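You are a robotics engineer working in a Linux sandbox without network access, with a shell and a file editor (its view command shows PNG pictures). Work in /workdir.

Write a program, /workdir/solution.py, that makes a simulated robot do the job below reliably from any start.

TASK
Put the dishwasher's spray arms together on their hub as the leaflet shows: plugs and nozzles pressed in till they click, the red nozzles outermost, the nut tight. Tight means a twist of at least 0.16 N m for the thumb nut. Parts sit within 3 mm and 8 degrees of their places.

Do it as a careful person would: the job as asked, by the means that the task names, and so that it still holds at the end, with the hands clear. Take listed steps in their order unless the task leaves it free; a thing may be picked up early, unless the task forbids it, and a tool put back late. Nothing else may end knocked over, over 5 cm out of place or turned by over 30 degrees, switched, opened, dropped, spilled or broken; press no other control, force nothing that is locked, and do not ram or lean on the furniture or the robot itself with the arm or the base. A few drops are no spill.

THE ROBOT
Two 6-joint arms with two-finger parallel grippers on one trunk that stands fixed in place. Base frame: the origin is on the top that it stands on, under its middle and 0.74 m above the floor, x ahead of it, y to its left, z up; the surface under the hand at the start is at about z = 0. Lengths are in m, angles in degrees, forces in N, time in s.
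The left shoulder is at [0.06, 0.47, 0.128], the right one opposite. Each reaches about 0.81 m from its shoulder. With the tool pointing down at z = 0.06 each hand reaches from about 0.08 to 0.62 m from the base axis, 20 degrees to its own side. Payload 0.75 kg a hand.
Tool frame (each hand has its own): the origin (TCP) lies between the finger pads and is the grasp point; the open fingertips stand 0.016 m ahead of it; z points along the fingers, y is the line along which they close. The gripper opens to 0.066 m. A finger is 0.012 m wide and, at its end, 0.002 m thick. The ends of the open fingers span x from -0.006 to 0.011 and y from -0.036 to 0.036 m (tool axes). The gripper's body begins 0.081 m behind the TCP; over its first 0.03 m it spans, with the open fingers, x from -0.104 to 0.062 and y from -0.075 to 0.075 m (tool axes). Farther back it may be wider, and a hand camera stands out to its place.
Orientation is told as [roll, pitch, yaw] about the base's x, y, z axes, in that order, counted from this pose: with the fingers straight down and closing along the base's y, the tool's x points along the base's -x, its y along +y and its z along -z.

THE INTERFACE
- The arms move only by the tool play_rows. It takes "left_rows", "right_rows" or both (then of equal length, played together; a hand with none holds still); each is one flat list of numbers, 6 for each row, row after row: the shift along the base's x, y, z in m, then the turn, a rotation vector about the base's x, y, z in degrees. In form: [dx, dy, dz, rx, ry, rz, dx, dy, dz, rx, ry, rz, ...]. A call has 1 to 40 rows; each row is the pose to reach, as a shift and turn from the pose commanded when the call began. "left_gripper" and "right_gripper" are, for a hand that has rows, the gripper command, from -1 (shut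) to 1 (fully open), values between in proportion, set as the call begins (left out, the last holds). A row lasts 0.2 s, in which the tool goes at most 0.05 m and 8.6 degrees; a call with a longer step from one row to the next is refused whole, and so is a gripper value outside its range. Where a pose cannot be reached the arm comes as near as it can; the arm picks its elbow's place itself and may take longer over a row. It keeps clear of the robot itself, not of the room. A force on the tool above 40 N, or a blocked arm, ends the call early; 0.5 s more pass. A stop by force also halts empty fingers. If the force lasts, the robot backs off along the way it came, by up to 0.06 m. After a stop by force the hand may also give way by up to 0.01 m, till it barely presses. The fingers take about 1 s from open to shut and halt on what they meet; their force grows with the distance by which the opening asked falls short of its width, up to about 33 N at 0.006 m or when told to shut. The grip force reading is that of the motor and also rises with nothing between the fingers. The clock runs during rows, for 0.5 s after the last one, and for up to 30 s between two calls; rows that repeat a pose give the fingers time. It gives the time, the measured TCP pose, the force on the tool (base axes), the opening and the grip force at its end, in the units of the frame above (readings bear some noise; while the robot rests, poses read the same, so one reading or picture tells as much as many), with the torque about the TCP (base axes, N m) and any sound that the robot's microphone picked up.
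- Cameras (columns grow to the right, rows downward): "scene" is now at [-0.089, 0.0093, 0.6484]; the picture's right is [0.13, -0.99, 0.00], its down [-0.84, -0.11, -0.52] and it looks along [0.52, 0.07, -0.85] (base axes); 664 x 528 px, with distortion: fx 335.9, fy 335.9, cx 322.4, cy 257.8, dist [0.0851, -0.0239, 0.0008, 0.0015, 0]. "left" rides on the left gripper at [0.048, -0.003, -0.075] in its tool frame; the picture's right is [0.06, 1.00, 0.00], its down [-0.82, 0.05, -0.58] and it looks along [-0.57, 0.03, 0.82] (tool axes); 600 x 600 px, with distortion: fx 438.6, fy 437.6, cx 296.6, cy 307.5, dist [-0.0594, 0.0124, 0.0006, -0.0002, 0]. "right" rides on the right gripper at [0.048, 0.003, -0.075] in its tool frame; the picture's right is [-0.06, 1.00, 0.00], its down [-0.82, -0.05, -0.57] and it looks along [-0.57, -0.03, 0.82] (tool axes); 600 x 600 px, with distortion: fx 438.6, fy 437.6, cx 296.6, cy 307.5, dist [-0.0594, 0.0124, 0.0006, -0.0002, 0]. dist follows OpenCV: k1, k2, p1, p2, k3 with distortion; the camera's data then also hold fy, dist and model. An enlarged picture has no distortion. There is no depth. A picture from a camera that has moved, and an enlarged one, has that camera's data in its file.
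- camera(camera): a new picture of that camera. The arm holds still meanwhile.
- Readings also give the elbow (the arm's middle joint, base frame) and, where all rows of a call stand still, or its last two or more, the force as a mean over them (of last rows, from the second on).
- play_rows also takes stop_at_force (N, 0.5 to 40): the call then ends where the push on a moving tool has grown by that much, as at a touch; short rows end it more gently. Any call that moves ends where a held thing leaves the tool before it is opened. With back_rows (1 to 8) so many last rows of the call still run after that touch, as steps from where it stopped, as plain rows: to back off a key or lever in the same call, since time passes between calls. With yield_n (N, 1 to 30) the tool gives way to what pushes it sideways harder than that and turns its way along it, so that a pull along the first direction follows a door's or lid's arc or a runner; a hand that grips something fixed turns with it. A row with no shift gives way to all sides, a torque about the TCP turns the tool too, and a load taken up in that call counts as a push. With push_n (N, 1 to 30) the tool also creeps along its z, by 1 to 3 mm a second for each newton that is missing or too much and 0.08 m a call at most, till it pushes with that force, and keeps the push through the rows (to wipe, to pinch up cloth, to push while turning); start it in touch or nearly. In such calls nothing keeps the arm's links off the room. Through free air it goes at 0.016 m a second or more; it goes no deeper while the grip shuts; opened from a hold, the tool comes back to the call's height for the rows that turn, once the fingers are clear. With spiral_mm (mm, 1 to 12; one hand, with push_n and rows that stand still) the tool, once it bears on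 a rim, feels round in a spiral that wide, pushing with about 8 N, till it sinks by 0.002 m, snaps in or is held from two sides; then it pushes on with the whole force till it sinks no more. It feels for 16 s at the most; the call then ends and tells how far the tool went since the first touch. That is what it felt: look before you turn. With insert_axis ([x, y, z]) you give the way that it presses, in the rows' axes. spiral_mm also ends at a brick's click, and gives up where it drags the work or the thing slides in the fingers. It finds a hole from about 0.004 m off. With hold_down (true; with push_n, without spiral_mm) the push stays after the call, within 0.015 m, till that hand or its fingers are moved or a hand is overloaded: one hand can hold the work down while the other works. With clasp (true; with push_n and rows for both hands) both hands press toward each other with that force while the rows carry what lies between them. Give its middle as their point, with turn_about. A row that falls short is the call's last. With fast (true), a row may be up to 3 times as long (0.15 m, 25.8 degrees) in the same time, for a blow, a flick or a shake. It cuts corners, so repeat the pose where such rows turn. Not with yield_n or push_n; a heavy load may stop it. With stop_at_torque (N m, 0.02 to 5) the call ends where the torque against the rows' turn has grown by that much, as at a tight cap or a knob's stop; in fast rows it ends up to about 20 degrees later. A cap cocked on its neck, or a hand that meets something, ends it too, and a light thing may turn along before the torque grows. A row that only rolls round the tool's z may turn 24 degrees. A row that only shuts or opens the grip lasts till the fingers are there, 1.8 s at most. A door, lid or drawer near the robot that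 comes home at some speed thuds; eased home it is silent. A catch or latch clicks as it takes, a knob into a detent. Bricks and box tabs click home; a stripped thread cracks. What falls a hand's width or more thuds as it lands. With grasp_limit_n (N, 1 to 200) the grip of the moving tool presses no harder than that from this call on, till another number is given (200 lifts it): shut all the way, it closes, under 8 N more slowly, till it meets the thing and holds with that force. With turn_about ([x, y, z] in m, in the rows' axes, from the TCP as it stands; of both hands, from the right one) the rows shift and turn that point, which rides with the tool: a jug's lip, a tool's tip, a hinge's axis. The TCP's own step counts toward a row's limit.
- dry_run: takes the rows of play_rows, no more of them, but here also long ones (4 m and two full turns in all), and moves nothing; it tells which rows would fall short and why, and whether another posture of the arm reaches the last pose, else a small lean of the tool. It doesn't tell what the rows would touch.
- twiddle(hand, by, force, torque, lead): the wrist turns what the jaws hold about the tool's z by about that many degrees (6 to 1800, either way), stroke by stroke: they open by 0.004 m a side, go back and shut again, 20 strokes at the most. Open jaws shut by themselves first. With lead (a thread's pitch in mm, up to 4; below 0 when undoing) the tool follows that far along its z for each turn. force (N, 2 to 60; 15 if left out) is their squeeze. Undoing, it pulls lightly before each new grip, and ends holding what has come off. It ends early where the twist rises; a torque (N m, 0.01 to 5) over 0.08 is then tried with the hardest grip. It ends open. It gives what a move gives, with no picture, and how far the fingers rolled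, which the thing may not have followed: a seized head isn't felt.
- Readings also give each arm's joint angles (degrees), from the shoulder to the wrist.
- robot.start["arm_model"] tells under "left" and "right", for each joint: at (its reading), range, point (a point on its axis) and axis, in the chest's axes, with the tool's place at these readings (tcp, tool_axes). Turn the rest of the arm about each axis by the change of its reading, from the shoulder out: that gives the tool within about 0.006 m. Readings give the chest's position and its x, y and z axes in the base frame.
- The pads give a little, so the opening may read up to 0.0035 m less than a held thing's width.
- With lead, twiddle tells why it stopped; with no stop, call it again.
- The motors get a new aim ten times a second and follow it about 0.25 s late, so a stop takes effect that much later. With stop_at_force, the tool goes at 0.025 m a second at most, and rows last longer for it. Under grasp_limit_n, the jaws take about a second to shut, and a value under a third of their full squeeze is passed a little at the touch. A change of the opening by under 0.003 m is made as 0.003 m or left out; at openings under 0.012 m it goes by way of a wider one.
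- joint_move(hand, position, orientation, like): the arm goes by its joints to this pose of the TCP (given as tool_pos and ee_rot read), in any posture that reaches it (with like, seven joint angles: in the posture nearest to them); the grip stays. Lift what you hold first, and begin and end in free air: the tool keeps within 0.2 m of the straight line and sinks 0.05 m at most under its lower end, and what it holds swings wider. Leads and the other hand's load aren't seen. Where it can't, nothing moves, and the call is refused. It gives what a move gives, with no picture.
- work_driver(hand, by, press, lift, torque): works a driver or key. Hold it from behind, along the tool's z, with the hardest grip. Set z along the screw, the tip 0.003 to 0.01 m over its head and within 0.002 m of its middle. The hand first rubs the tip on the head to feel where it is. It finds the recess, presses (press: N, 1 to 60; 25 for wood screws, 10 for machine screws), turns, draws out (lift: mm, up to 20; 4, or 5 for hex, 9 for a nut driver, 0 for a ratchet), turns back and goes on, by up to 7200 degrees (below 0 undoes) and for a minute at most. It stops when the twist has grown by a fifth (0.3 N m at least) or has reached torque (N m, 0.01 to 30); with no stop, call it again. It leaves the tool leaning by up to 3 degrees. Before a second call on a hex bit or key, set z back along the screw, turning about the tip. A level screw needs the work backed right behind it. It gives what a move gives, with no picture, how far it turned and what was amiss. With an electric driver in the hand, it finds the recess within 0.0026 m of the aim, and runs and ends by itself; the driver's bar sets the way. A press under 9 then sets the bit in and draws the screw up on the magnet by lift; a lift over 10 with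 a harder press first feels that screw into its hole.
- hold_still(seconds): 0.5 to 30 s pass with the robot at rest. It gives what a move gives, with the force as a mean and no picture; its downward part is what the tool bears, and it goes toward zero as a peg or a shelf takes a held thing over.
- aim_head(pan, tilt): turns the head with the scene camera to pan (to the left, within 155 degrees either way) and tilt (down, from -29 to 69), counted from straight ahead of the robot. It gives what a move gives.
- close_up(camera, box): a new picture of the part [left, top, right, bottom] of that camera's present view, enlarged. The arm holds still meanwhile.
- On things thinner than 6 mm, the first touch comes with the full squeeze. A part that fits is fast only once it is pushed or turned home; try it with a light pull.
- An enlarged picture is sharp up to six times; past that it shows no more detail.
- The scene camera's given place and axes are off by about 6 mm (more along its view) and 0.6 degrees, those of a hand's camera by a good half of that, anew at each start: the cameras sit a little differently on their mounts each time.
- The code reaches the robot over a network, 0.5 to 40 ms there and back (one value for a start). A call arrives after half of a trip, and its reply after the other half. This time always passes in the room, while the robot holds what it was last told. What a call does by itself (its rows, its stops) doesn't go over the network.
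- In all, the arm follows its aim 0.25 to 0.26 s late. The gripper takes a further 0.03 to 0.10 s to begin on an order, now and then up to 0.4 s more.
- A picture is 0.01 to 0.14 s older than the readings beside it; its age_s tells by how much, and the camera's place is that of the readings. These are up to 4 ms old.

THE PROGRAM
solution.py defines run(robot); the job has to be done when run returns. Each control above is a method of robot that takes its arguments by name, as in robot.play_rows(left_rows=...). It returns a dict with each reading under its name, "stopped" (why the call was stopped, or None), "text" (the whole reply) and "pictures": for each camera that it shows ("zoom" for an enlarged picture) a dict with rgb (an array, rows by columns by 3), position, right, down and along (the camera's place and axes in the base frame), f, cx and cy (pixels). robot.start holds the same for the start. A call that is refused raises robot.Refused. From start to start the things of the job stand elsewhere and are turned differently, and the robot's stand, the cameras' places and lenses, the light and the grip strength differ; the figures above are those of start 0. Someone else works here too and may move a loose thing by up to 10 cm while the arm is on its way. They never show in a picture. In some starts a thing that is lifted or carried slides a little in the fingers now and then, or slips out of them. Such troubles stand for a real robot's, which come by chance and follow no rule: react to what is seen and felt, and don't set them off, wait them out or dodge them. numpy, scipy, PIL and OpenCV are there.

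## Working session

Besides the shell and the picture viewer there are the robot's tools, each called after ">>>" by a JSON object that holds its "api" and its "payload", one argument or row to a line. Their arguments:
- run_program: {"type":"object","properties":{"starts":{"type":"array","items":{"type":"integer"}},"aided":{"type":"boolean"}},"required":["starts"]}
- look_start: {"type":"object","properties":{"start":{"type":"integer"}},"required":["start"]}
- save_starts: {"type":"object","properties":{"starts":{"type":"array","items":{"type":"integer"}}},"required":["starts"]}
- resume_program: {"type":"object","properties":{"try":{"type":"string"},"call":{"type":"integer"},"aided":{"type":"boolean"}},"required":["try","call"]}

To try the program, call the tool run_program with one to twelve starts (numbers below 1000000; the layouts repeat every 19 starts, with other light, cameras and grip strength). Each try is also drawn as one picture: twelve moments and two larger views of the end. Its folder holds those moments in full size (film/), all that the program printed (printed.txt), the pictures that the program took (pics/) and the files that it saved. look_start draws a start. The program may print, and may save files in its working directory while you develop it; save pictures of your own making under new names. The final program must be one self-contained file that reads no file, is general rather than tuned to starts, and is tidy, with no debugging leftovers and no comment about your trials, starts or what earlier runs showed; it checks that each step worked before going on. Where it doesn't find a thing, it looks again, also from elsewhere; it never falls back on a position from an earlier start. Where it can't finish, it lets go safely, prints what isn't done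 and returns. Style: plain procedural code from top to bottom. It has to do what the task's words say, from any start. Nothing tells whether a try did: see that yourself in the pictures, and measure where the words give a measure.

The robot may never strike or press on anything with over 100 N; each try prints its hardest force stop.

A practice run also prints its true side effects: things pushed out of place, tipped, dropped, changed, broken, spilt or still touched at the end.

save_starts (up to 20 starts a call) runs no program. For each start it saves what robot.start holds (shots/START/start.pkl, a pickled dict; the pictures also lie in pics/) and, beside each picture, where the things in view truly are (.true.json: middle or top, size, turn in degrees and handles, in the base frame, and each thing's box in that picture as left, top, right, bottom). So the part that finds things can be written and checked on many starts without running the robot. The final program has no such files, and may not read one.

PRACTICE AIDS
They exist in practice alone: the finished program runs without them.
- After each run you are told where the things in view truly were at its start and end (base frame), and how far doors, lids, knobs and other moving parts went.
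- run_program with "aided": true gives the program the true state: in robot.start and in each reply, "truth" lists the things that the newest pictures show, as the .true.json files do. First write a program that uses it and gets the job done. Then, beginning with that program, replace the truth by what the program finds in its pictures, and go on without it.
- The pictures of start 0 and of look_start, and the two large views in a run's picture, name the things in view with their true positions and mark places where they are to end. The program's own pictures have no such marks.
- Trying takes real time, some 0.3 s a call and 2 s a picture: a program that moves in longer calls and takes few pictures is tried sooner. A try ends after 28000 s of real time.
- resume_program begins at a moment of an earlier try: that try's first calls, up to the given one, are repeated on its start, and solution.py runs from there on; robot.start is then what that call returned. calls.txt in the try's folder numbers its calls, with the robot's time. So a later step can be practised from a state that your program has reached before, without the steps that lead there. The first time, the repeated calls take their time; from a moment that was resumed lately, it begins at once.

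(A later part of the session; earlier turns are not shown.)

```bash
cd /workdir; python3 -c "
import json,pickle,glob
for i in range(6,19):
    th=json.load(open(f'shots/{i}/pics/000_scene.true.json'))['things']
    s=pickle.load(open(f'shots/{i}/start.pkl','rb'))
    print(i, 'L',s['left_tool_pos'],'R',s['right_tool_pos'],s['head pan, tilt'], round(s['pictures']['scene']['f']), round(s['pictures']['left']['f']))
    print('   ', len(th), '; '.join(f\"{t['name'].split()[0][:4]}{t['name'].split()[-1][:3]} {t['centre'][0]*1000:.0f},{t['centre'][1]*1000:.0f} y{t.get('yaw',999):.0f}\"+(f' T{t[\"tilt\"]}' if t.get('tilt') else '') for t in th if t['name'] not in('white nozzle','flush plug') or t.get('tilt')))
"
python3 -c "
import json
th=json.load(open('/workdir/shots/6/pics/000_scene.true.json'))['things']
for t in th:
    if 'yaw' not in t: print(t)
"
cat > solution.py <<'E'
import numpy as np
from PIL import Image
def run(robot):
    print(robot.start['text'])
    print([m for m in dir(robot) if not m.startswith('_')])
    for i,b in enumerate([[45,90,275,245],[50,110,160,180],[150,100,260,170],[65,155,175,215],[160,145,270,200],[80,185,190,240],[165,175,275,235],[120,235,230,365],[280,250,365,335],[190,230,270,340],[370,200,530,320]]):
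        r=robot.close_up(camera='scene',box=b)
        z=r['pictures']['zoom']
        print({k:(v if k!='rgb' else v.shape) for k,v in z.items()}, r['t'] if 't' in r else None, list(r.keys()))
        Image.fromarray(z['rgb']).save(f'z{i}.png')
    print(r['text'])
E
```

```text
6 L [0.3963, 0.4692, 0.2678] R [0.3553, -0.4668, 0.2736] [-8.5, 53.6] 316 439
    16 sprahub 270,-67 y130; bearrin 244,135 y-94; widearm 324,293 y-4; spacbus 438,125 y120; narrarm 319,209 y-4; rednoz 248,-508 y-162 T90; rednoz 339,-369 y-81; thumnut 446,-432 y-81; nozztra 350,-372 y-81; bluet-s 478,-657 y999
7 L [0.3498, 0.0412, 0.222] R [0.331, -0.2534, 0.2243] [6.3, 56.5] 260 439
    16 sprahub 403,25 y-40; bearrin 274,240 y-91; widearm 348,401 y-1; spacbus 415,257 y-47; narrarm 346,316 y-1; rednoz 244,-406 y165 T90; rednoz 325,-277 y-90; thumnut 421,-357 y-90; nozztra 335,-282 y-90; spratra 346,326 y-91
8 L [0.3965, 0.4697, 0.2739] R [0.2828, -0.3932, 0.2802] [-6.3, 51.0] 276 439
    16 sprahub 389,-119 y-83; bearrin 262,138 y-82; widearm 308,309 y8; spacbus 447,143 y73; narrarm 320,225 y8; rednoz 256,-485 y-132 T90; rednoz 333,-379 y-91; thumnut 426,-461 y-91; nozztra 343,-384 y-91; spratra 318,235 y-82
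9 L [0.3489, 0.0524, 0.222] R [0.3327, -0.329, 0.3028] [9.2, 53.9] 253 439
    16 sprahub 329,8 y-165; bearrin 265,241 y-90; widearm 335,403 y0; spacbus 468,229 y98; narrarm 335,318 y0; rednoz 214,-349 y-63 T90; rednoz 324,-267 y-87; thumnut 422,-342 y-87; nozztra 334,-271 y-87; spratra 335,328 y-90
10 L [0.3964, 0.471, 0.2491] R [0.3464, -0.4044, 0.2543] [-6.0, 61.6] 309 439
    16 sprahub 296,-95 y-74; bearrin 231,139 y-90; widearm 301,301 y0; spacbus 429,126 y-85; narrarm 301,216 y0; rednoz 239,-503 y-84 T90; rednoz 364,-379 y-88; thumnut 463,-455 y-88; nozztra 374,-384 y-88; spralea 598,247 y-84
11 L [0.3959, 0.4697, 0.2412] R [0.3729, -0.4169, 0.2473] [-6.0, 57.9] 276 439
    16 sprahub 393,-54 y-106; bearrin 250,125 y-89; widearm 316,290 y1; spacbus 382,109 y-151; narrarm 318,205 y1; rednoz 265,-498 y59 T90; rednoz 350,-374 y-90; thumnut 445,-455 y-90; nozztra 360,-379 y-90; bluet-s 478,-657 y999
12 L [0.2885, 0.0083, 0.2223] R [0.3564, -0.2846, 0.2506] [-1.8, 48.6] 268 439
    16 sprahub 404,17 y14; bearrin 285,230 y-89; widearm 352,395 y1; spacbus 376,199 y-157; narrarm 353,310 y1; rednoz 191,-337 y-98 T90; rednoz 327,-279 y-88; thumnut 425,-356 y-88; nozztra 337,-284 y-88; bluet-s 478,-556 y999
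13 L [0.343, 0.0818, 0.2224] R [0.2919, -0.1987, 0.2686] [4.4, 61.9] 269 439
    16 sprahub 309,37 y-87; bearrin 270,243 y-87; widearm 333,409 y3; spacbus 391,267 y19; narrarm 337,324 y3; rednoz 235,-383 y84 T90; rednoz 353,-266 y-79; thumnut 462,-325 y-79; nozztra 363,-269 y-79; spratra 336,334 y-87
14 L [0.3947, 0.471, 0.2034] R [0.3238, -0.4031, 0.3145] [-13.1, 56.3] 339 439
    16 sprahub 296,-104 y111; bearrin 246,140 y-86; widearm 303,307 y4; spacbus 439,154 y-38; narrarm 310,223 y4; rednoz 229,-577 y-131 T90; rednoz 345,-386 y-90; thumnut 440,-466 y-90; nozztra 355,-391 y-90; spratra 309,233 y-86
15 L [0.3427, 0.0811, 0.2223] R [0.3827, -0.2977, 0.256] [12.1, 62.7] 337 439
    16 sprahub 348,21 y-163; bearrin 285,281 y-90; widearm 355,444 y0; spacbus 392,247 y-134; narrarm 355,359 y0; rednoz 224,-303 y-110 T90; rednoz 354,-235 y-91; thumnut 447,-317 y-91; nozztra 364,-241 y-91; bluet-s 478,-507 y999
16 L [0.3491, 0.0443, 0.222] R [0.2995, -0.2919, 0.3077] [4.3, 57.2] 315 439
    16 sprahub 333,-19 y-4; bearrin 289,232 y-88; widearm 352,398 y2; spacbus 438,218 y-3; narrarm 356,313 y2; rednoz 246,-334 y-70 T90; rednoz 359,-287 y-88; thumnut 457,-363 y-88; nozztra 369,-291 y-88; spratra 355,323 y-88
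17 L [0.3959, 0.4709, 0.2579] R [0.38, -0.3665, 0.2636] [-1.0, 48.9] 318 439
    16 sprahub 348,-54 y124; bearrin 263,188 y-85; widearm 319,356 y5; spacbus 452,205 y115; narrarm 327,271 y5; rednoz 180,-423 y-104 T90; rednoz 349,-336 y-90; thumnut 444,-415 y-90; nozztra 359,-341 y-90; spralea 634,328 y-87
18 L [0.3495, 0.044, 0.2216] R [0.2887, -0.2038, 0.2735] [0.5, 54.8] 342 439
    16 sprahub 379,-5 y104; bearrin 274,238 y-87; widearm 334,405 y3; spacbus 412,210 y-69; narrarm 339,320 y3; rednoz 167,-400 y-117 T90; rednoz 363,-282 y-87; thumnut 462,-357 y-87; nozztra 373,-286 y-87; spratra 339,330 y-87
{'name': 'blue t-shirt', 'centre': [0.478, -0.657, 0.049], 'corners': [[0.378, -0.706, 0.047], [0.582, -0.726, 0.014], [0.598, -0.581, 0.024], [0.38, -0.567, 0.031]], 'top_z': 0.141, 'own_corners': [[0.596, -0.66, 0.007], [0.453, -0.671, 0.006], [0.593, -0.592, 0.006], [0.551, -0.721, 0.006]], 'lies_open': 0.12, 'neck': [0.341, -0.634, 0.009], 'box': [491, 151, 585, 231]}
```

>>> {"api": "run_program", "payload": {
  "starts": [6],
  "aided": true
}}

```text
start 6: the program ran to its end; ended at 2 s after 11 calls; force stops 0; side effects: none; picture: runs/002_start6/film.png
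truly, at the start (base frame, m): spray arm hub middle [0.27, -0.067, 0.073], turned 130.0 degrees; bearing ring middle [0.244, 0.135, 0.01], turned -94.0 degrees; wide wash arm middle [0.324, 0.293, 0.019], turned -4.0 degrees; spacer bush middle [0.438, 0.125, 0.015], turned 120.0 degrees; narrow rinse arm middle [0.319, 0.209, 0.016], turned -4.0 degrees; flush plug middle [0.419, -0.274, 0.017], turned -81.0 degrees; flush plug middle [0.433, -0.353, 0.017], turned -81.0 degrees; white nozzle middle [0.237, -0.305, 0.018], turned -81.0 degrees; white nozzle middle [0.25, -0.383, 0.018], turned -81.0 degrees; white nozzle middle [0.352, -0.448, 0.018], turned -81.0 degrees; white nozzle middle [0.326, -0.29, 0.018], turned -81.0 degrees; red nozzle middle [0.248, -0.508, 0.014], turned -162.0 degrees; red nozzle middle [0.339, -0.369, 0.018], turned -81.0 degrees; thumb nut middle [0.446, -0.432, 0.015], turned -81.0 degrees; nozzle tray middle [0.35, -0.372, 0.007], turned -81.0 degrees; blue t-shirt middle [0.478, -0.657, 0.049], its own corners (two of the hem, then the upper outer ends) [[0.596, -0.66, 0.007], [0.453, -0.671, 0.006], [0.593, -0.592, 0.006], [0.551, -0.721, 0.006]], the middle of its top edge [0.341, -0.634, 0.009], 12% lying open
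truly, at the end (base frame, m): spray arm hub middle [0.27, -0.067, 0.073], turned 130.0 degrees; bearing ring middle [0.244, 0.135, 0.01], turned -94.0 degrees; wide wash arm middle [0.324, 0.293, 0.019], turned -4.0 degrees; spacer bush middle [0.438, 0.125, 0.015], turned 120.0 degrees; narrow rinse arm middle [0.319, 0.209, 0.016], turned -4.0 degrees; flush plug middle [0.419, -0.274, 0.017], turned -81.0 degrees; flush plug middle [0.433, -0.353, 0.017], turned -81.0 degrees; white nozzle middle [0.237, -0.305, 0.018], turned -81.0 degrees; white nozzle middle [0.25, -0.383, 0.018], turned -81.0 degrees; white nozzle middle [0.352, -0.448, 0.018], turned -81.0 degrees; white nozzle middle [0.326, -0.29, 0.018], turned -81.0 degrees; red nozzle middle [0.248, -0.508, 0.014], turned -162.0 degrees; red nozzle middle [0.339, -0.369, 0.018], turned -81.0 degrees; thumb nut middle [0.446, -0.432, 0.015], turned -81.0 degrees; nozzle tray middle [0.35, -0.372, 0.007], turned -81.0 degrees; blue t-shirt middle [0.478, -0.657, 0.049], its own corners (two of the hem, then the upper outer ends) [[0.596, -0.66, 0.007], [0.453, -0.671, 0.006], [0.593, -0.592, 0.006], [0.551, -0.721, 0.006]], the middle of its top edge [0.341, -0.634, 0.009], 12% lying open
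.0115,  0.6547]), 'right': array([-0.1482, -0.989 ,  0.    ]), 'down': array([-0.7959,  0.1193, -0.5936]), 'along': array([ 0.587 , -0.088 , -0.8048]), 'f': 1958.2, 'cx': 985.1, 'cy': 782.4, 'age_s': 0.039, 'rgb': (524, 664, 3)} None ['stopped', 'text', '6.19 times; it has an f, cx and cy of its own', 'truth', 'pictures']
{'position': array([-0.0839, -0.0115,  0.6547]), 'right': array([-0.1482, -0.989 ,  0.    ]), 'down': array([-0.7959,  0.1193, -0.5936]), 'along': array([ 0.587 , -0.088 , -0.8048]), 'f': 2030.1, 'cx': 1500.5, 'cy': 547.2, 'age_s': 0.037, 'rgb': (524, 664, 3)} None ['stopped', 'text', '6.41 times; it has an f, cx and cy of its own', 'truth', 'pictures']
{'position': array([-0.0839, -0.0115,  0.6547]), 'right': array([-0.1482, -0.989 ,  0.    ]), 'down': array([-0.7959,  0.1193, -0.5936]), 'along': array([ 0.587 , -0.088 , -0.8048]), 'f': 1953.9, 'cx': 955.1, 'cy': 585.1, 'age_s': 0.034, 'rgb': (524, 664, 3)} None ['stopped', 'text', '6.17 times; it has an f, cx and cy of its own', 'truth', 'pictures']
{'position': array([-0.0839, -0.0115,  0.6547]), 'right': array([-0.1482, -0.989 ,  0.    ]), 'down': array([-0.7959,  0.1193, -0.5936]), 'along': array([ 0.587 , -0.088 , -0.8048]), 'f': 1292.4, 'cx': 920.4, 'cy': 92.6, 'age_s': 0.042, 'rgb': (524, 664, 3)} None ['stopped', 'text', '4.08 times; it has an f, cx and cy of its own', 'truth', 'pictures']
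{'position': array([-0.0839, -0.0115,  0.6547]), 'right': array([-0.1482, -0.989 ,  0.    ]), 'down': array([-0.7959,  0.1193, -0.5936]), 'along': array([ 0.587 , -0.088 , -0.8048]), 'f': 1958.6, 'cx': 331.4, 'cy': 48.4, 'age_s': 0.027, 'rgb': (524, 664, 3)} None ['stopped', 'text', '6.19 times; it has an f, cx and cy of its own', 'truth', 'pictures']
{'position': array([-0.0839, -0.0115,  0.6547]), 'right': array([-0.1482, -0.989 ,  0.    ]), 'down': array([-0.7959,  0.1193, -0.5936]), 'along': array([ 0.587 , -0.088 , -0.8048]), 'f': 1516.1, 'cx': 769.7, 'cy': 132.9, 'age_s': 0.044, 'rgb': (524, 664, 3)} None ['stopped', 'text', '4.79 times; it has an f, cx and cy of its own', 'truth', 'pictures']
{'position': array([-0.0839, -0.0115,  0.6547]), 'right': array([-0.1482, -0.989 ,  0.    ]), 'down': array([-0.7959,  0.1193, -0.5936]), 'along': array([ 0.587 , -0.088 , -0.8048]), 'f': 1368.1, 'cx': -204.6, 'cy': 252.4, 'age_s': 0.029, 'rgb': (524, 664, 3)} None ['stopped', 'text', '4.32 times; it has an f, cx and cy of its own', 'truth', 'pictures']
4.32 times; it has an f, cx and cy of its own
```

```bash
cd /workdir; ls runs/002_start6 runs/002_start6/*; cat runs/002_start6/calls.txt; sed -n 20,24p runs/002_start6/printed.txt; cd runs/002_start6; python3 -c "
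from PIL import Image
W=Image.new('RGB',(664*3,528*2))
for k,i in enumerate([1,2,3,4,5,6]):
    W.paste(Image.open(f'z{i}.png'),(664*(k%3),528*(k//3)))
W.save('/tmp/a.png')
W=Image.new('RGB',(664*2,528*2))
for k,i in enumerate([7,8,9,10]):
    W.paste(Image.open(f'z{i}.png'),(664*(k%2),528*(k//2)))
W.save('/tmp/b.png')
"
```

```text
runs/002_start6/calls.txt
runs/002_start6/film.png
runs/002_start6/printed.txt
runs/002_start6/solution.py
runs/002_start6/z0.png
runs/002_start6/z1.png
runs/002_start6/z10.png
runs/002_start6/z2.png
runs/002_start6/z3.png
runs/002_start6/z4.png
runs/002_start6/z5.png
runs/002_start6/z6.png
runs/002_start6/z7.png
runs/002_start6/z8.png
runs/002_start6/z9.png

runs/002_start6:
calls.txt
film
film.png
pics
printed.txt
solution.py
z0.png
z1.png
z10.png
z2.png
z3.png
z4.png
z5.png
z6.png
z7.png
z8.png
z9.png

runs/002_start6/film:
00_0s.png
01_0s.png
02_0s.png
03_0s.png
04_0s.png
05_0s.png
06_2s.png
07_2s.png
08_2s.png
09_2s.png
10_2s.png
11_2s.png

runs/002_start6/pics:
000_left.json
000_left.png
000_right.json
000_right.png
000_scene.json
000_scene.png
001_zoom.json
001_zoom.png
002_zoom.json
002_zoom.png
003_zoom.json
003_zoom.png
004_zoom.json
004_zoom.png
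005_zoom.json
005_zoom.png
006_zoom.json
006_zoom.png
007_zoom.json
007_zoom.png
008_zoom.json
008_zoom.png
009_zoom.json
009_zoom.png
010_zoom.json
010_zoom.png
011_zoom.json
011_zoom.png
1 0.1 s close_up
2 0.3 s close_up
3 0.5 s close_up
4 0.8 s close_up
5 1.0 s close_up
6 1.2 s close_up
7 1.4 s close_up
8 1.7 s close_up
9 1.9 s close_up
10 2.2 s close_up
11 2.4 s close_up
head pan, tilt: [-8.5, 53.6]
['Refused', 'start']
{'position': array([-0.0839, -0.0115,  0.6547]), 'right': array([-0.1482, -0.989 ,  0.    ]), 'down': array([-0.7959,  0.1193, -0.5936]), 'along': array([ 0.587 , -0.088 , -0.8048]), 'f': 959.3, 'cx': 804.9, 'cy': 529.5, 'age_s': 0.015, 'rgb': (524, 664, 3)} None ['stopped', 'text', '3.03 times; it has an f, cx and cy of its own', 'truth', 'pictures']
{'position': array([-0.0839, -0.0115,  0.6547]), 'right': array([-0.1482, -0.989 ,  0.    ]), 'down': array([-0.7959,  0.1193, -0.5936]), 'along': array([ 0.587 , -0.088 , -0.8048]), 'f': 2042.6, 'cx': 1681.4, 'cy': 964.8, 'age_s': 0.046, 'rgb': (524, 664, 3)} None ['stopped', 'text', '6.45 times; it has an f, cx and cy of its own', 'truth', 'pictures']
{'position': array([-0.0839, -0.0115,  0.6547]), 'right': array([-0.1482, -0.989 ,  0.    ]), 'down': array([-0.7959,  0.1193, -0.5936]), 'along': array([ 0.587 , -0.088 , -0.8048]), 'f': 1962.6, 'cx': 1043.8, 'cy': 1007.2, 'age_s': 0.02, 'rgb': (524, 664, 3)} None ['stopped', 'text', '6.20 times; it has an f, cx and cy of its own', 'truth', 'pictures']
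```

View /tmp/a.png

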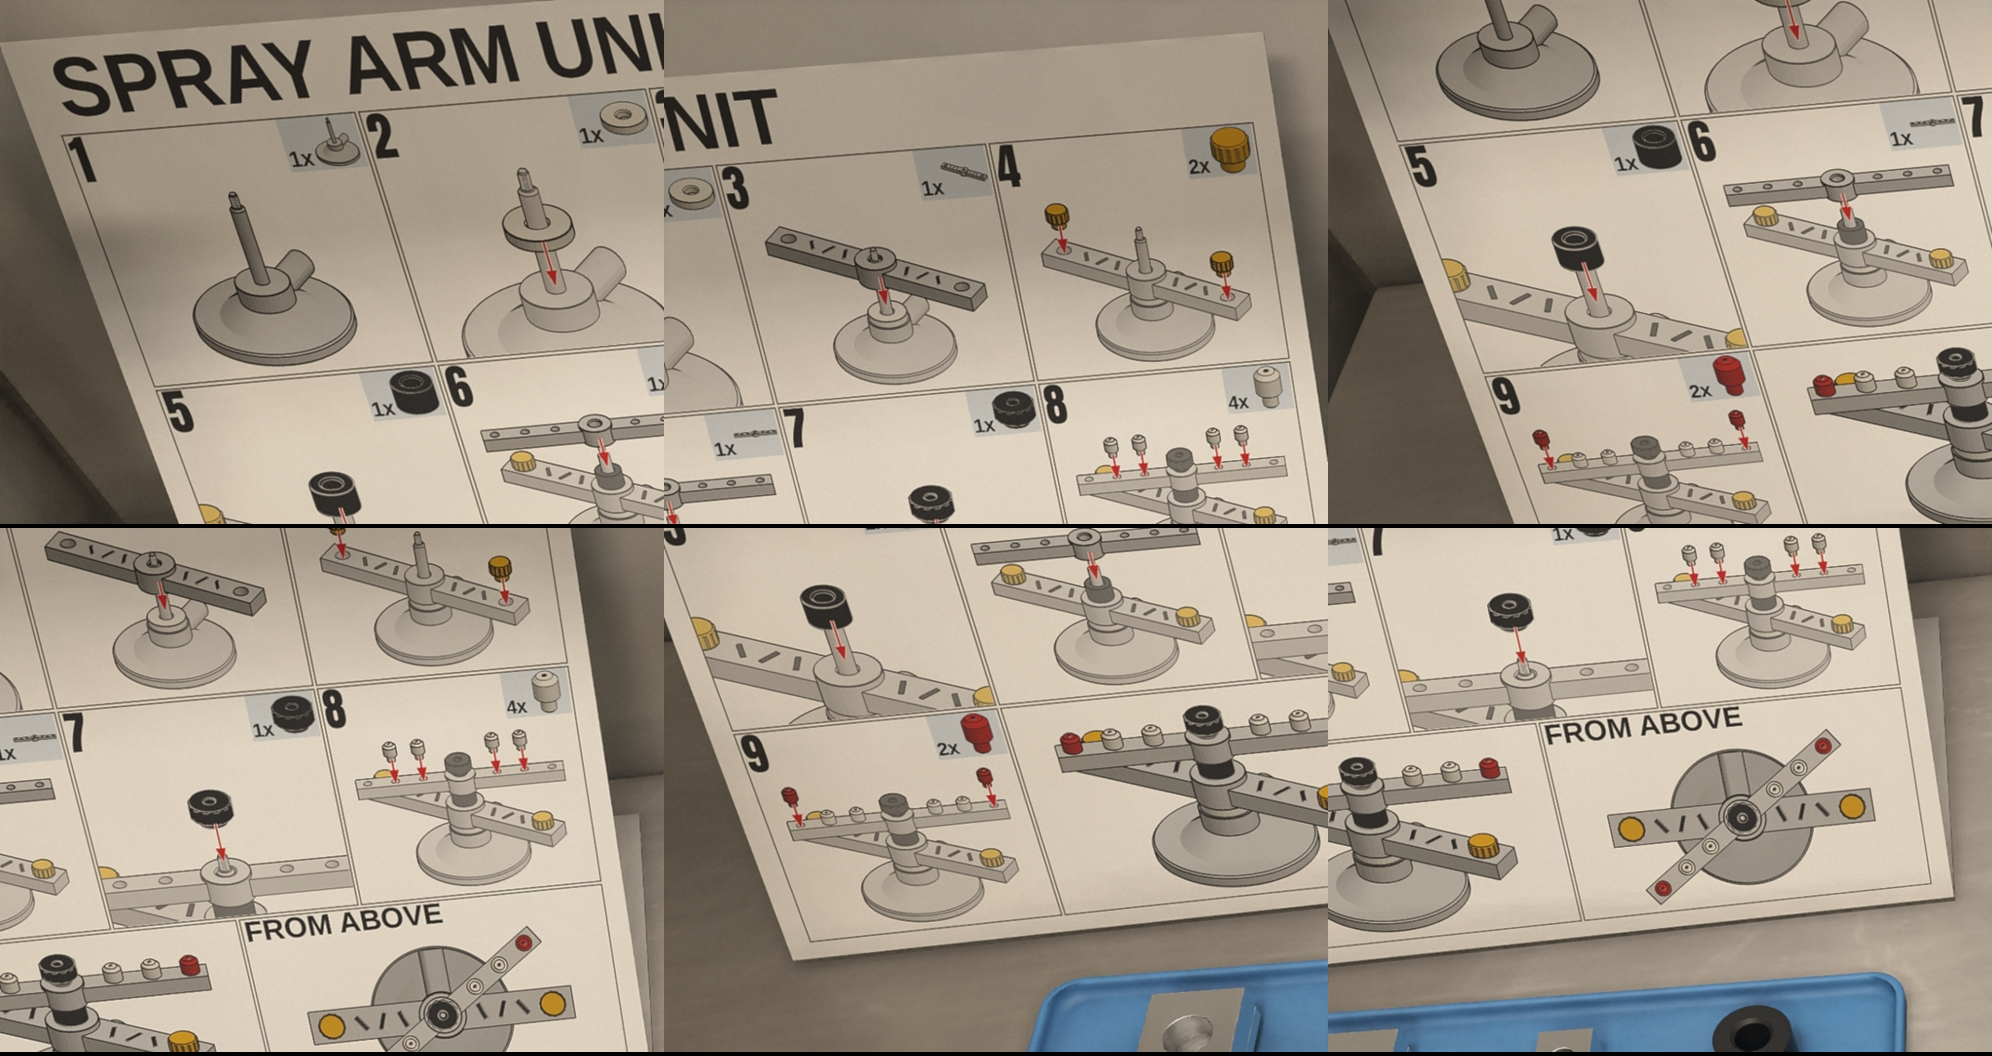

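View /tmp/b.png

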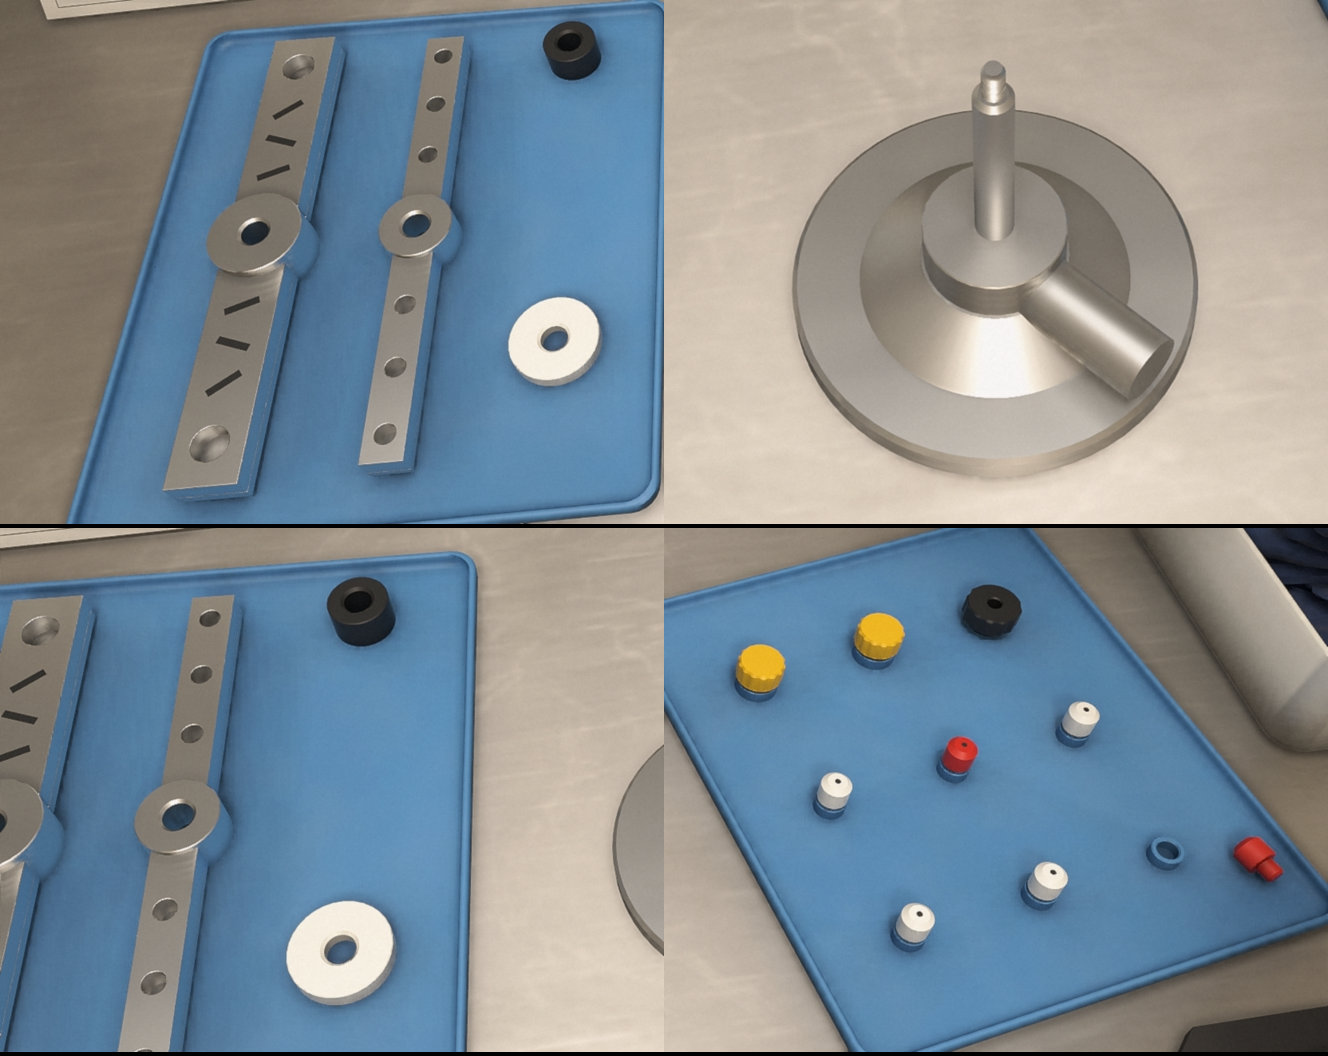

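View /workdir/runs/002_start6/film.png

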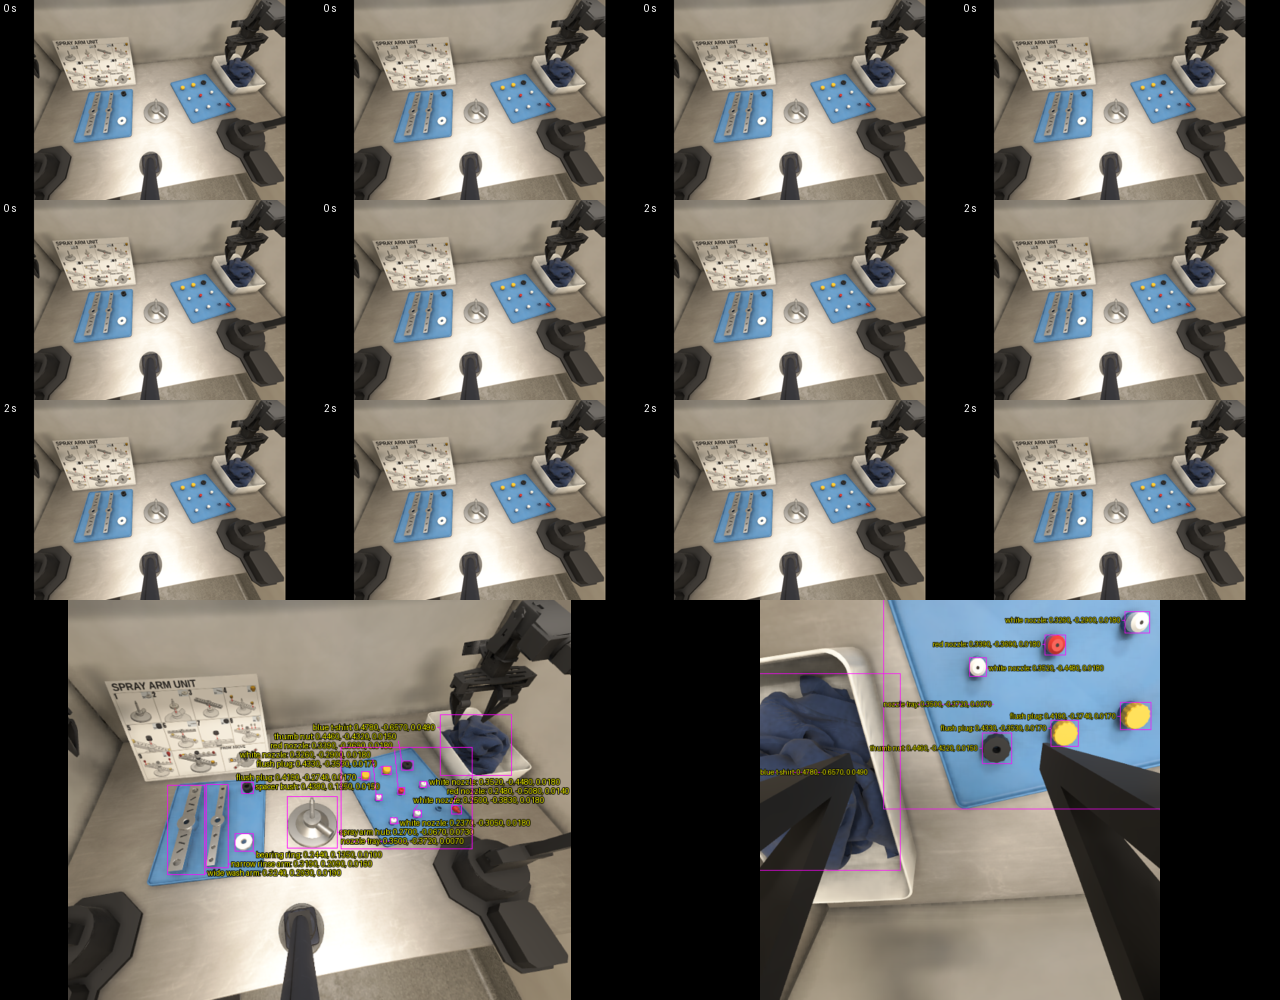

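```bash
cd /workdir; cat > solution.py <<'E'
import numpy as np, time
from PIL import Image
def run(robot):
    def show(tag,r,t0):
        print('==',tag,round(time.time()-t0,2),list(r.get('pictures',{}).keys()))
        print(r['text'])
    t0=time.time()
    r=robot.play_rows(left_rows=[0,0,0,0,0,0]*2); show('still',r,t0)
    print([k for k in r.keys()])
    t0=time.time()
    r=robot.play_rows(left_rows=[0,0,-0.02,0,0,0]*2); show('down',r,t0)
    t0=time.time()
    r=robot.play_rows(left_rows=[0,0,0.02,0,0,0]*2, left_gripper=-1); show('up',r,t0)
    t0=time.time()
    r=robot.camera(camera='left'); show('cam',r,t0)
    t0=time.time()
    r=robot.close_up(camera='left',box=[200,150,400,350]); show('zoom',r,t0)
    print({k:(v if k!='rgb' else v.shape) for k,v in r['pictures']['zoom'].items()})
    t0=time.time()
    r=robot.hold_still(seconds=0.5); show('hold',r,t0)
    t0=time.time()
    r=robot.dry_run(left_rows=[0,0,0.6,0,0,0, 0,-0.5,-0.1,0,90,0]); show('dry',r,t0)
    t0=time.time()
    r=robot.aim_head(pan=0,tilt=55); show('head',r,t0)
    t0=time.time()
    r=robot.joint_move(hand='left',position=[0.3,0.3,0.2],orientation=[0,0,0]); show('joint',r,t0)
    for i in range(6):
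        t0=time.time()
        r=robot.play_rows(left_rows=[0.001,0,0,0,0,0]); print(round(time.time()-t0,2),r['t'],r['left_tool_pos'],r['left_ee_rot'],r['left_contact_force'],r['left_joint angles'])
    for i in range(10):
        t0=time.time()
        r=robot.play_rows(left_rows=[-0.001,0,0,0,0,0]); print(round(time.time()-t0,2),r['t'],r['left_tool_pos'],r['left_ee_rot'],r['left_contact_force'],r['left_joint angles'])
E
```

```text
(no output)
```

>>> {"api": "run_program", "payload": {
  "starts": [6]
}}

```text
start 6: the program ran to its end; ended at 18 s after 25 calls; force stops 0; side effects: none; picture: runs/003_start6/film.png
truly, at the start (base frame, m): spray arm hub middle [0.27, -0.067, 0.073], turned 130.0 degrees; bearing ring middle [0.244, 0.135, 0.01], turned -94.0 degrees; wide wash arm middle [0.324, 0.293, 0.019], turned -4.0 degrees; spacer bush middle [0.438, 0.125, 0.015], turned 120.0 degrees; narrow rinse arm middle [0.319, 0.209, 0.016], turned -4.0 degrees; flush plug middle [0.419, -0.274, 0.017], turned -81.0 degrees; flush plug middle [0.433, -0.353, 0.017], turned -81.0 degrees; white nozzle middle [0.237, -0.305, 0.018], turned -81.0 degrees; white nozzle middle [0.25, -0.383, 0.018], turned -81.0 degrees; white nozzle middle [0.352, -0.448, 0.018], turned -81.0 degrees; white nozzle middle [0.326, -0.29, 0.018], turned -81.0 degrees; red nozzle middle [0.248, -0.508, 0.014], turned -162.0 degrees; red nozzle middle [0.339, -0.369, 0.018], turned -81.0 degrees; thumb nut middle [0.446, -0.432, 0.015], turned -81.0 degrees; nozzle tray middle [0.35, -0.372, 0.007], turned -81.0 degrees; blue t-shirt middle [0.478, -0.657, 0.049], its own corners (two of the hem, then the upper outer ends) [[0.596, -0.66, 0.007], [0.453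, -0.671, 0.006], [0.593, -0.592, 0.006], [0.551, -0.721, 0.006]], the middle of its top edge [0.341, -0.634, 0.009], 12% lying open
truly, at the end (base frame, m): spray arm hub middle [0.27, -0.067, 0.073], turned 130.0 degrees; bearing ring middle [0.244, 0.135, 0.01], turned -94.0 degrees; wide wash arm middle [0.324, 0.293, 0.019], turned -4.0 degrees; spacer bush middle [0.438, 0.125, 0.015], turned 120.0 degrees; narrow rinse arm middle [0.319, 0.209, 0.016], turned -4.0 degrees; flush plug middle [0.419, -0.274, 0.017], turned -81.0 degrees; flush plug middle [0.433, -0.353, 0.017], turned -81.0 degrees; white nozzle middle [0.237, -0.305, 0.018], turned -81.0 degrees; white nozzle middle [0.25, -0.383, 0.018], turned -81.0 degrees; white nozzle middle [0.352, -0.448, 0.018], turned -81.0 degrees; white nozzle middle [0.326, -0.29, 0.018], turned -81.0 degrees; red nozzle middle [0.248, -0.508, 0.014], turned -162.0 degrees; red nozzle middle [0.339, -0.369, 0.018], turned -81.0 degrees; thumb nut middle [0.446, -0.432, 0.015], turned -81.0 degrees; spray arm tray middle [0.319, 0.219, 0.006], turned -94.0 degrees; nozzle tray middle [0.35, -0.372, 0.007], turned -81.0 degrees
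 55.1]
== joint 1.07 []
t: 6.4
left_tool_pos: [0.3014, 0.3001, 0.1943]
left_ee_rot: [0.8, 1.0, 0.1]
left_contact_force: [5.6, -3.8, 2.6]
left_wrist_torque: [0.15, 0.15, 0.0]
left_width: 0.0
left_grip_force: 17.2
left_joint angles: [35.2, -10.8, 0.0, 108.5, 0.0, 83.6, 35.2]
left_elbow: [0.0619, 0.469, 0.434]
right_tool_pos: [0.3552, -0.4668, 0.2733]
right_ee_rot: [-0.1, 0.8, 0.0]
right_contact_force: [1.7, 0.6, 2.0]
right_wrist_torque: [0.06, 0.1, 0.02]
right_width: 0.066
right_grip_force: 0.0
right_joint angles: [0.7, -11.2, 0.0, 93.7, -0.1, 98.3, 0.6]
right_elbow: [0.0601, -0.47, 0.4339]
chest position: [-0.0001, 0.0, 0.1281]
chest axes: [[1.0, 0.0, 0.0], [0.0, 1.0, 0.0], [0.0, 0.0, 1.0]]
head pan, tilt: [0.0, 55.1]
0.89 7.1 [0.3012, 0.3002, 0.1943] [0.8, 0.9, 0.1] [5.2, -4.1, 2.1] [35.2, -10.9, 0.0, 108.5, 0.0, 83.6, 35.3]
0.55 7.8 [0.3012, 0.3003, 0.1942] [0.8, 0.9, 0.1] [1.4, -1.9, -0.3] [35.2, -10.9, 0.0, 108.5, 0.0, 83.6, 35.2]
0.54 8.5 [0.3012, 0.3003, 0.1942] [0.7, 0.9, 0.1] [-0.2, 0.3, 0.0] [35.2, -10.9, 0.0, 108.5, 0.0, 83.6, 35.2]
0.52 9.2 [0.3014, 0.3011, 0.1945] [0.7, 0.9, 0.1] [-1.2, 1.5, -1.2] [35.0, -10.9, 0.0, 108.5, 0.0, 83.6, 35.1]
0.52 9.9 [0.3024, 0.3013, 0.1942] [0.6, 0.8, 0.1] [-3.1, 2.8, -1.5] [34.9, -10.9, 0.0, 108.5, 0.0, 83.5, 34.9]
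0.52 10.7 [0.3029, 0.3016, 0.1945] [0.6, 0.8, 0.1] [-3.5, 3.4, -1.7] [34.7, -10.9, 0.0, 108.5, 0.0, 83.4, 34.8]
0.51 11.4 [0.3031, 0.3017, 0.1946] [0.6, 0.8, 0.1] [-1.7, 1.2, 0.0] [34.7, -10.9, 0.0, 108.5, 0.0, 83.4, 34.7]
0.54 12.1 [0.3032, 0.3016, 0.1947] [0.6, 0.8, 0.2] [-0.2, 0.2, 0.0] [34.7, -10.9, 0.0, 108.5, 0.0, 83.4, 34.8]
0.83 12.8 [0.3028, 0.3011, 0.1947] [0.6, 0.7, 0.2] [0.5, 0.1, -1.5] [34.8, -10.9, 0.0, 108.5, 0.0, 83.4, 34.9]
0.53 13.5 [0.303, 0.3012, 0.1949] [0.6, 0.7, 0.2] [0.5, -0.5, -0.1] [34.8, -10.9, 0.0, 108.5, 0.0, 83.5, 34.9]
0.55 14.2 [0.302, 0.3002, 0.1948] [0.6, 0.7, 0.2] [3.9, -2.6, 1.1] [35.1, -10.9, 0.0, 108.4, 0.0, 83.5, 35.2]
0.55 14.9 [0.3017, 0.3002, 0.195] [0.6, 0.7, 0.2] [6.1, -3.1, 1.3] [35.1, -11.0, 0.0, 108.5, 0.0, 83.5, 35.3]
0.53 15.6 [0.3015, 0.3001, 0.1952] [0.6, 0.7, 0.2] [5.8, -2.7, 1.2] [35.2, -11.0, 0.0, 108.5, 0.0, 83.5, 35.3]
0.53 16.4 [0.3002, 0.3009, 0.1959] [0.5, 0.7, 0.2] [5.5, -3.1, 1.2] [35.2, -11.4, 0.0, 108.7, 0.0, 83.5, 35.3]
0.55 17.1 [0.2986, 0.2996, 0.1957] [0.6, 0.7, 0.2] [5.9, -3.8, 1.7] [35.5, -11.5, 0.0, 108.9, 0.0, 83.5, 35.7]
0.53 17.8 [0.2978, 0.3001, 0.1954] [0.6, 0.7, 0.2] [4.6, -3.2, 1.1] [35.6, -11.6, 0.0, 109.0, 0.0, 83.5, 35.7]
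```

```bash
cd /workdir; d=$(ls -d runs/* | tail -1); grep -v '^right_\|^chest' $d/printed.txt; ls $d/pics
```

```text
== still 0.73 []
t: 1.0
left_tool_pos: [0.3963, 0.4691, 0.2677]
left_ee_rot: [0.1, 0.8, 0.0]
left_contact_force: [2.4, -0.7, 0.5]
left_mean force: [1.52, -0.14, 1.23]
left_wrist_torque: [0.04, 0.08, 0.03]
left_width: 0.066
left_grip_force: 0.1
left_joint angles: [0.2, -3.4, 0.0, 86.5, -0.1, 97.8, 0.2]
left_elbow: [0.1018, 0.4701, 0.431]
left joints allow a turn about the tool's z of: [170.0, -170.0]
head pan, tilt: [-8.5, 53.6]
['stopped', 'text', 't', 'left_tool_pos', 'left_ee_rot', 'left_contact_force', 'left_mean force', 'left_wrist_torque', 'left_width', 'left_grip_force', 'left_joint angles', 'left_elbow', 'right_tool_pos', 'right_ee_rot', 'right_contact_force', 'right_mean force', 'right_wrist_torque', 'right_width', 'right_grip_force', 'right_joint angles', 'right_elbow', "left joints allow a turn about the tool's z of", 'chest position', 'chest axes', 'head pan, tilt', 'pictures']
== down 0.68 []
t: 1.9
left_tool_pos: [0.397, 0.4693, 0.245]
left_ee_rot: [0.1, 1.3, 0.0]
left_contact_force: [7.9, -0.3, 3.0]
left_wrist_torque: [0.06, 0.18, -0.03]
left_width: 0.066
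left_grip_force: 0.0
left_joint angles: [0.2, -3.4, 0.0, 90.8, -0.1, 93.9, 0.2]
left_elbow: [0.1018, 0.4701, 0.431]
left joints allow a turn about the tool's z of: [170.0, -170.0]
head pan, tilt: [-8.5, 53.6]
== up 0.69 []
t: 2.8
left_tool_pos: [0.3948, 0.4702, 0.2642]
left_ee_rot: [0.2, 1.4, 0.0]
left_contact_force: [-3.4, 0.2, -3.9]
left_wrist_torque: [-0.04, -0.23, -0.01]
left_width: 0.0034
left_grip_force: 0.0
left_joint angles: [0.1, -3.4, 0.0, 87.2, -0.2, 97.6, 0.1]
left_elbow: [0.1011, 0.47, 0.4311]
left joints allow a turn about the tool's z of: [170.0, -170.0]
head pan, tilt: [-8.5, 53.6]
== cam 0.7 ['left']
taken
== zoom 0.59 ['zoom']
2.96 times; it has an f, cx and cy of its own
{'position': array([0.3483, 0.4678, 0.3397]), 'right': array([-0.0605,  0.9982,  0.0054]), 'down': array([0.8306, 0.0474, 0.5549]), 'along': array([ 0.5536,  0.038 , -0.8319]), 'f': 1299.8, 'cx': 289.5, 'cy': 473.2, 'age_s': 0.021, 'rgb': (600, 600, 3)}
== hold 0.76 []
t: 3.9
left_tool_pos: [0.3946, 0.4702, 0.2644]
left_ee_rot: [0.2, 1.4, 0.0]
left_contact_force: [-1.5, 0.0, -2.3]
left_mean force: [-1.74, 0.16, -4.15]
left_wrist_torque: [-0.06, -0.16, 0.03]
left_width: 0.0
left_grip_force: 17.6
left_joint angles: [0.1, -3.5, 0.0, 87.2, -0.2, 97.7, 0.1]
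left_elbow: [0.1011, 0.47, 0.4311]
head pan, tilt: [-8.5, 53.6]
== dry 0.18 []
left hand would fall short: row 1, 2 (row 1: joint 5 at its end (1 is at the shoulder); short by 0.476 m and 0.0 degrees; no clear posture reaches the last pose from here)
== head 0.77 []
t: 5.0
left_tool_pos: [0.3946, 0.4702, 0.2647]
left_ee_rot: [0.2, 1.4, 0.0]
left_contact_force: [-1.6, 0.7, -3.3]
left_wrist_torque: [-0.05, -0.18, -0.03]
left_width: 0.0
left_grip_force: 17.9
left_joint angles: [0.1, -3.5, 0.0, 87.1, -0.2, 97.8, 0.1]
left_elbow: [0.1011, 0.47, 0.4311]
head pan, tilt: [0.0, 55.1]
== joint 1.07 []
t: 6.4
left_tool_pos: [0.3014, 0.3001, 0.1943]
left_ee_rot: [0.8, 1.0, 0.1]
left_contact_force: [5.6, -3.8, 2.6]
left_wrist_torque: [0.15, 0.15, 0.0]
left_width: 0.0
left_grip_force: 17.2
left_joint angles: [35.2, -10.8, 0.0, 108.5, 0.0, 83.6, 35.2]
left_elbow: [0.0619, 0.469, 0.434]
head pan, tilt: [0.0, 55.1]
0.89 7.1 [0.3012, 0.3002, 0.1943] [0.8, 0.9, 0.1] [5.2, -4.1, 2.1] [35.2, -10.9, 0.0, 108.5, 0.0, 83.6, 35.3]
0.55 7.8 [0.3012, 0.3003, 0.1942] [0.8, 0.9, 0.1] [1.4, -1.9, -0.3] [35.2, -10.9, 0.0, 108.5, 0.0, 83.6, 35.2]
0.54 8.5 [0.3012, 0.3003, 0.1942] [0.7, 0.9, 0.1] [-0.2, 0.3, 0.0] [35.2, -10.9, 0.0, 108.5, 0.0, 83.6, 35.2]
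0.52 9.2 [0.3014, 0.3011, 0.1945] [0.7, 0.9, 0.1] [-1.2, 1.5, -1.2] [35.0, -10.9, 0.0, 108.5, 0.0, 83.6, 35.1]
0.52 9.9 [0.3024, 0.3013, 0.1942] [0.6, 0.8, 0.1] [-3.1, 2.8, -1.5] [34.9, -10.9, 0.0, 108.5, 0.0, 83.5, 34.9]
0.52 10.7 [0.3029, 0.3016, 0.1945] [0.6, 0.8, 0.1] [-3.5, 3.4, -1.7] [34.7, -10.9, 0.0, 108.5, 0.0, 83.4, 34.8]
0.51 11.4 [0.3031, 0.3017, 0.1946] [0.6, 0.8, 0.1] [-1.7, 1.2, 0.0] [34.7, -10.9, 0.0, 108.5, 0.0, 83.4, 34.7]
0.54 12.1 [0.3032, 0.3016, 0.1947] [0.6, 0.8, 0.2] [-0.2, 0.2, 0.0] [34.7, -10.9, 0.0, 108.5, 0.0, 83.4, 34.8]
0.83 12.8 [0.3028, 0.3011, 0.1947] [0.6, 0.7, 0.2] [0.5, 0.1, -1.5] [34.8, -10.9, 0.0, 108.5, 0.0, 83.4, 34.9]
0.53 13.5 [0.303, 0.3012, 0.1949] [0.6, 0.7, 0.2] [0.5, -0.5, -0.1] [34.8, -10.9, 0.0, 108.5, 0.0, 83.5, 34.9]
0.55 14.2 [0.302, 0.3002, 0.1948] [0.6, 0.7, 0.2] [3.9, -2.6, 1.1] [35.1, -10.9, 0.0, 108.4, 0.0, 83.5, 35.2]
0.55 14.9 [0.3017, 0.3002, 0.195] [0.6, 0.7, 0.2] [6.1, -3.1, 1.3] [35.1, -11.0, 0.0, 108.5, 0.0, 83.5, 35.3]
0.53 15.6 [0.3015, 0.3001, 0.1952] [0.6, 0.7, 0.2] [5.8, -2.7, 1.2] [35.2, -11.0, 0.0, 108.5, 0.0, 83.5, 35.3]
0.53 16.4 [0.3002, 0.3009, 0.1959] [0.5, 0.7, 0.2] [5.5, -3.1, 1.2] [35.2, -11.4, 0.0, 108.7, 0.0, 83.5, 35.3]
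0.55 17.1 [0.2986, 0.2996, 0.1957] [0.6, 0.7, 0.2] [5.9, -3.8, 1.7] [35.5, -11.5, 0.0, 108.9, 0.0, 83.5, 35.7]
0.53 17.8 [0.2978, 0.3001, 0.1954] [0.6, 0.7, 0.2] [4.6, -3.2, 1.1] [35.6, -11.6, 0.0, 109.0, 0.0, 83.5, 35.7]
000_left.json
000_left.png
000_right.json
000_right.png
000_scene.json
000_scene.png
004_left.json
004_left.png
005_zoom.json
005_zoom.png
```

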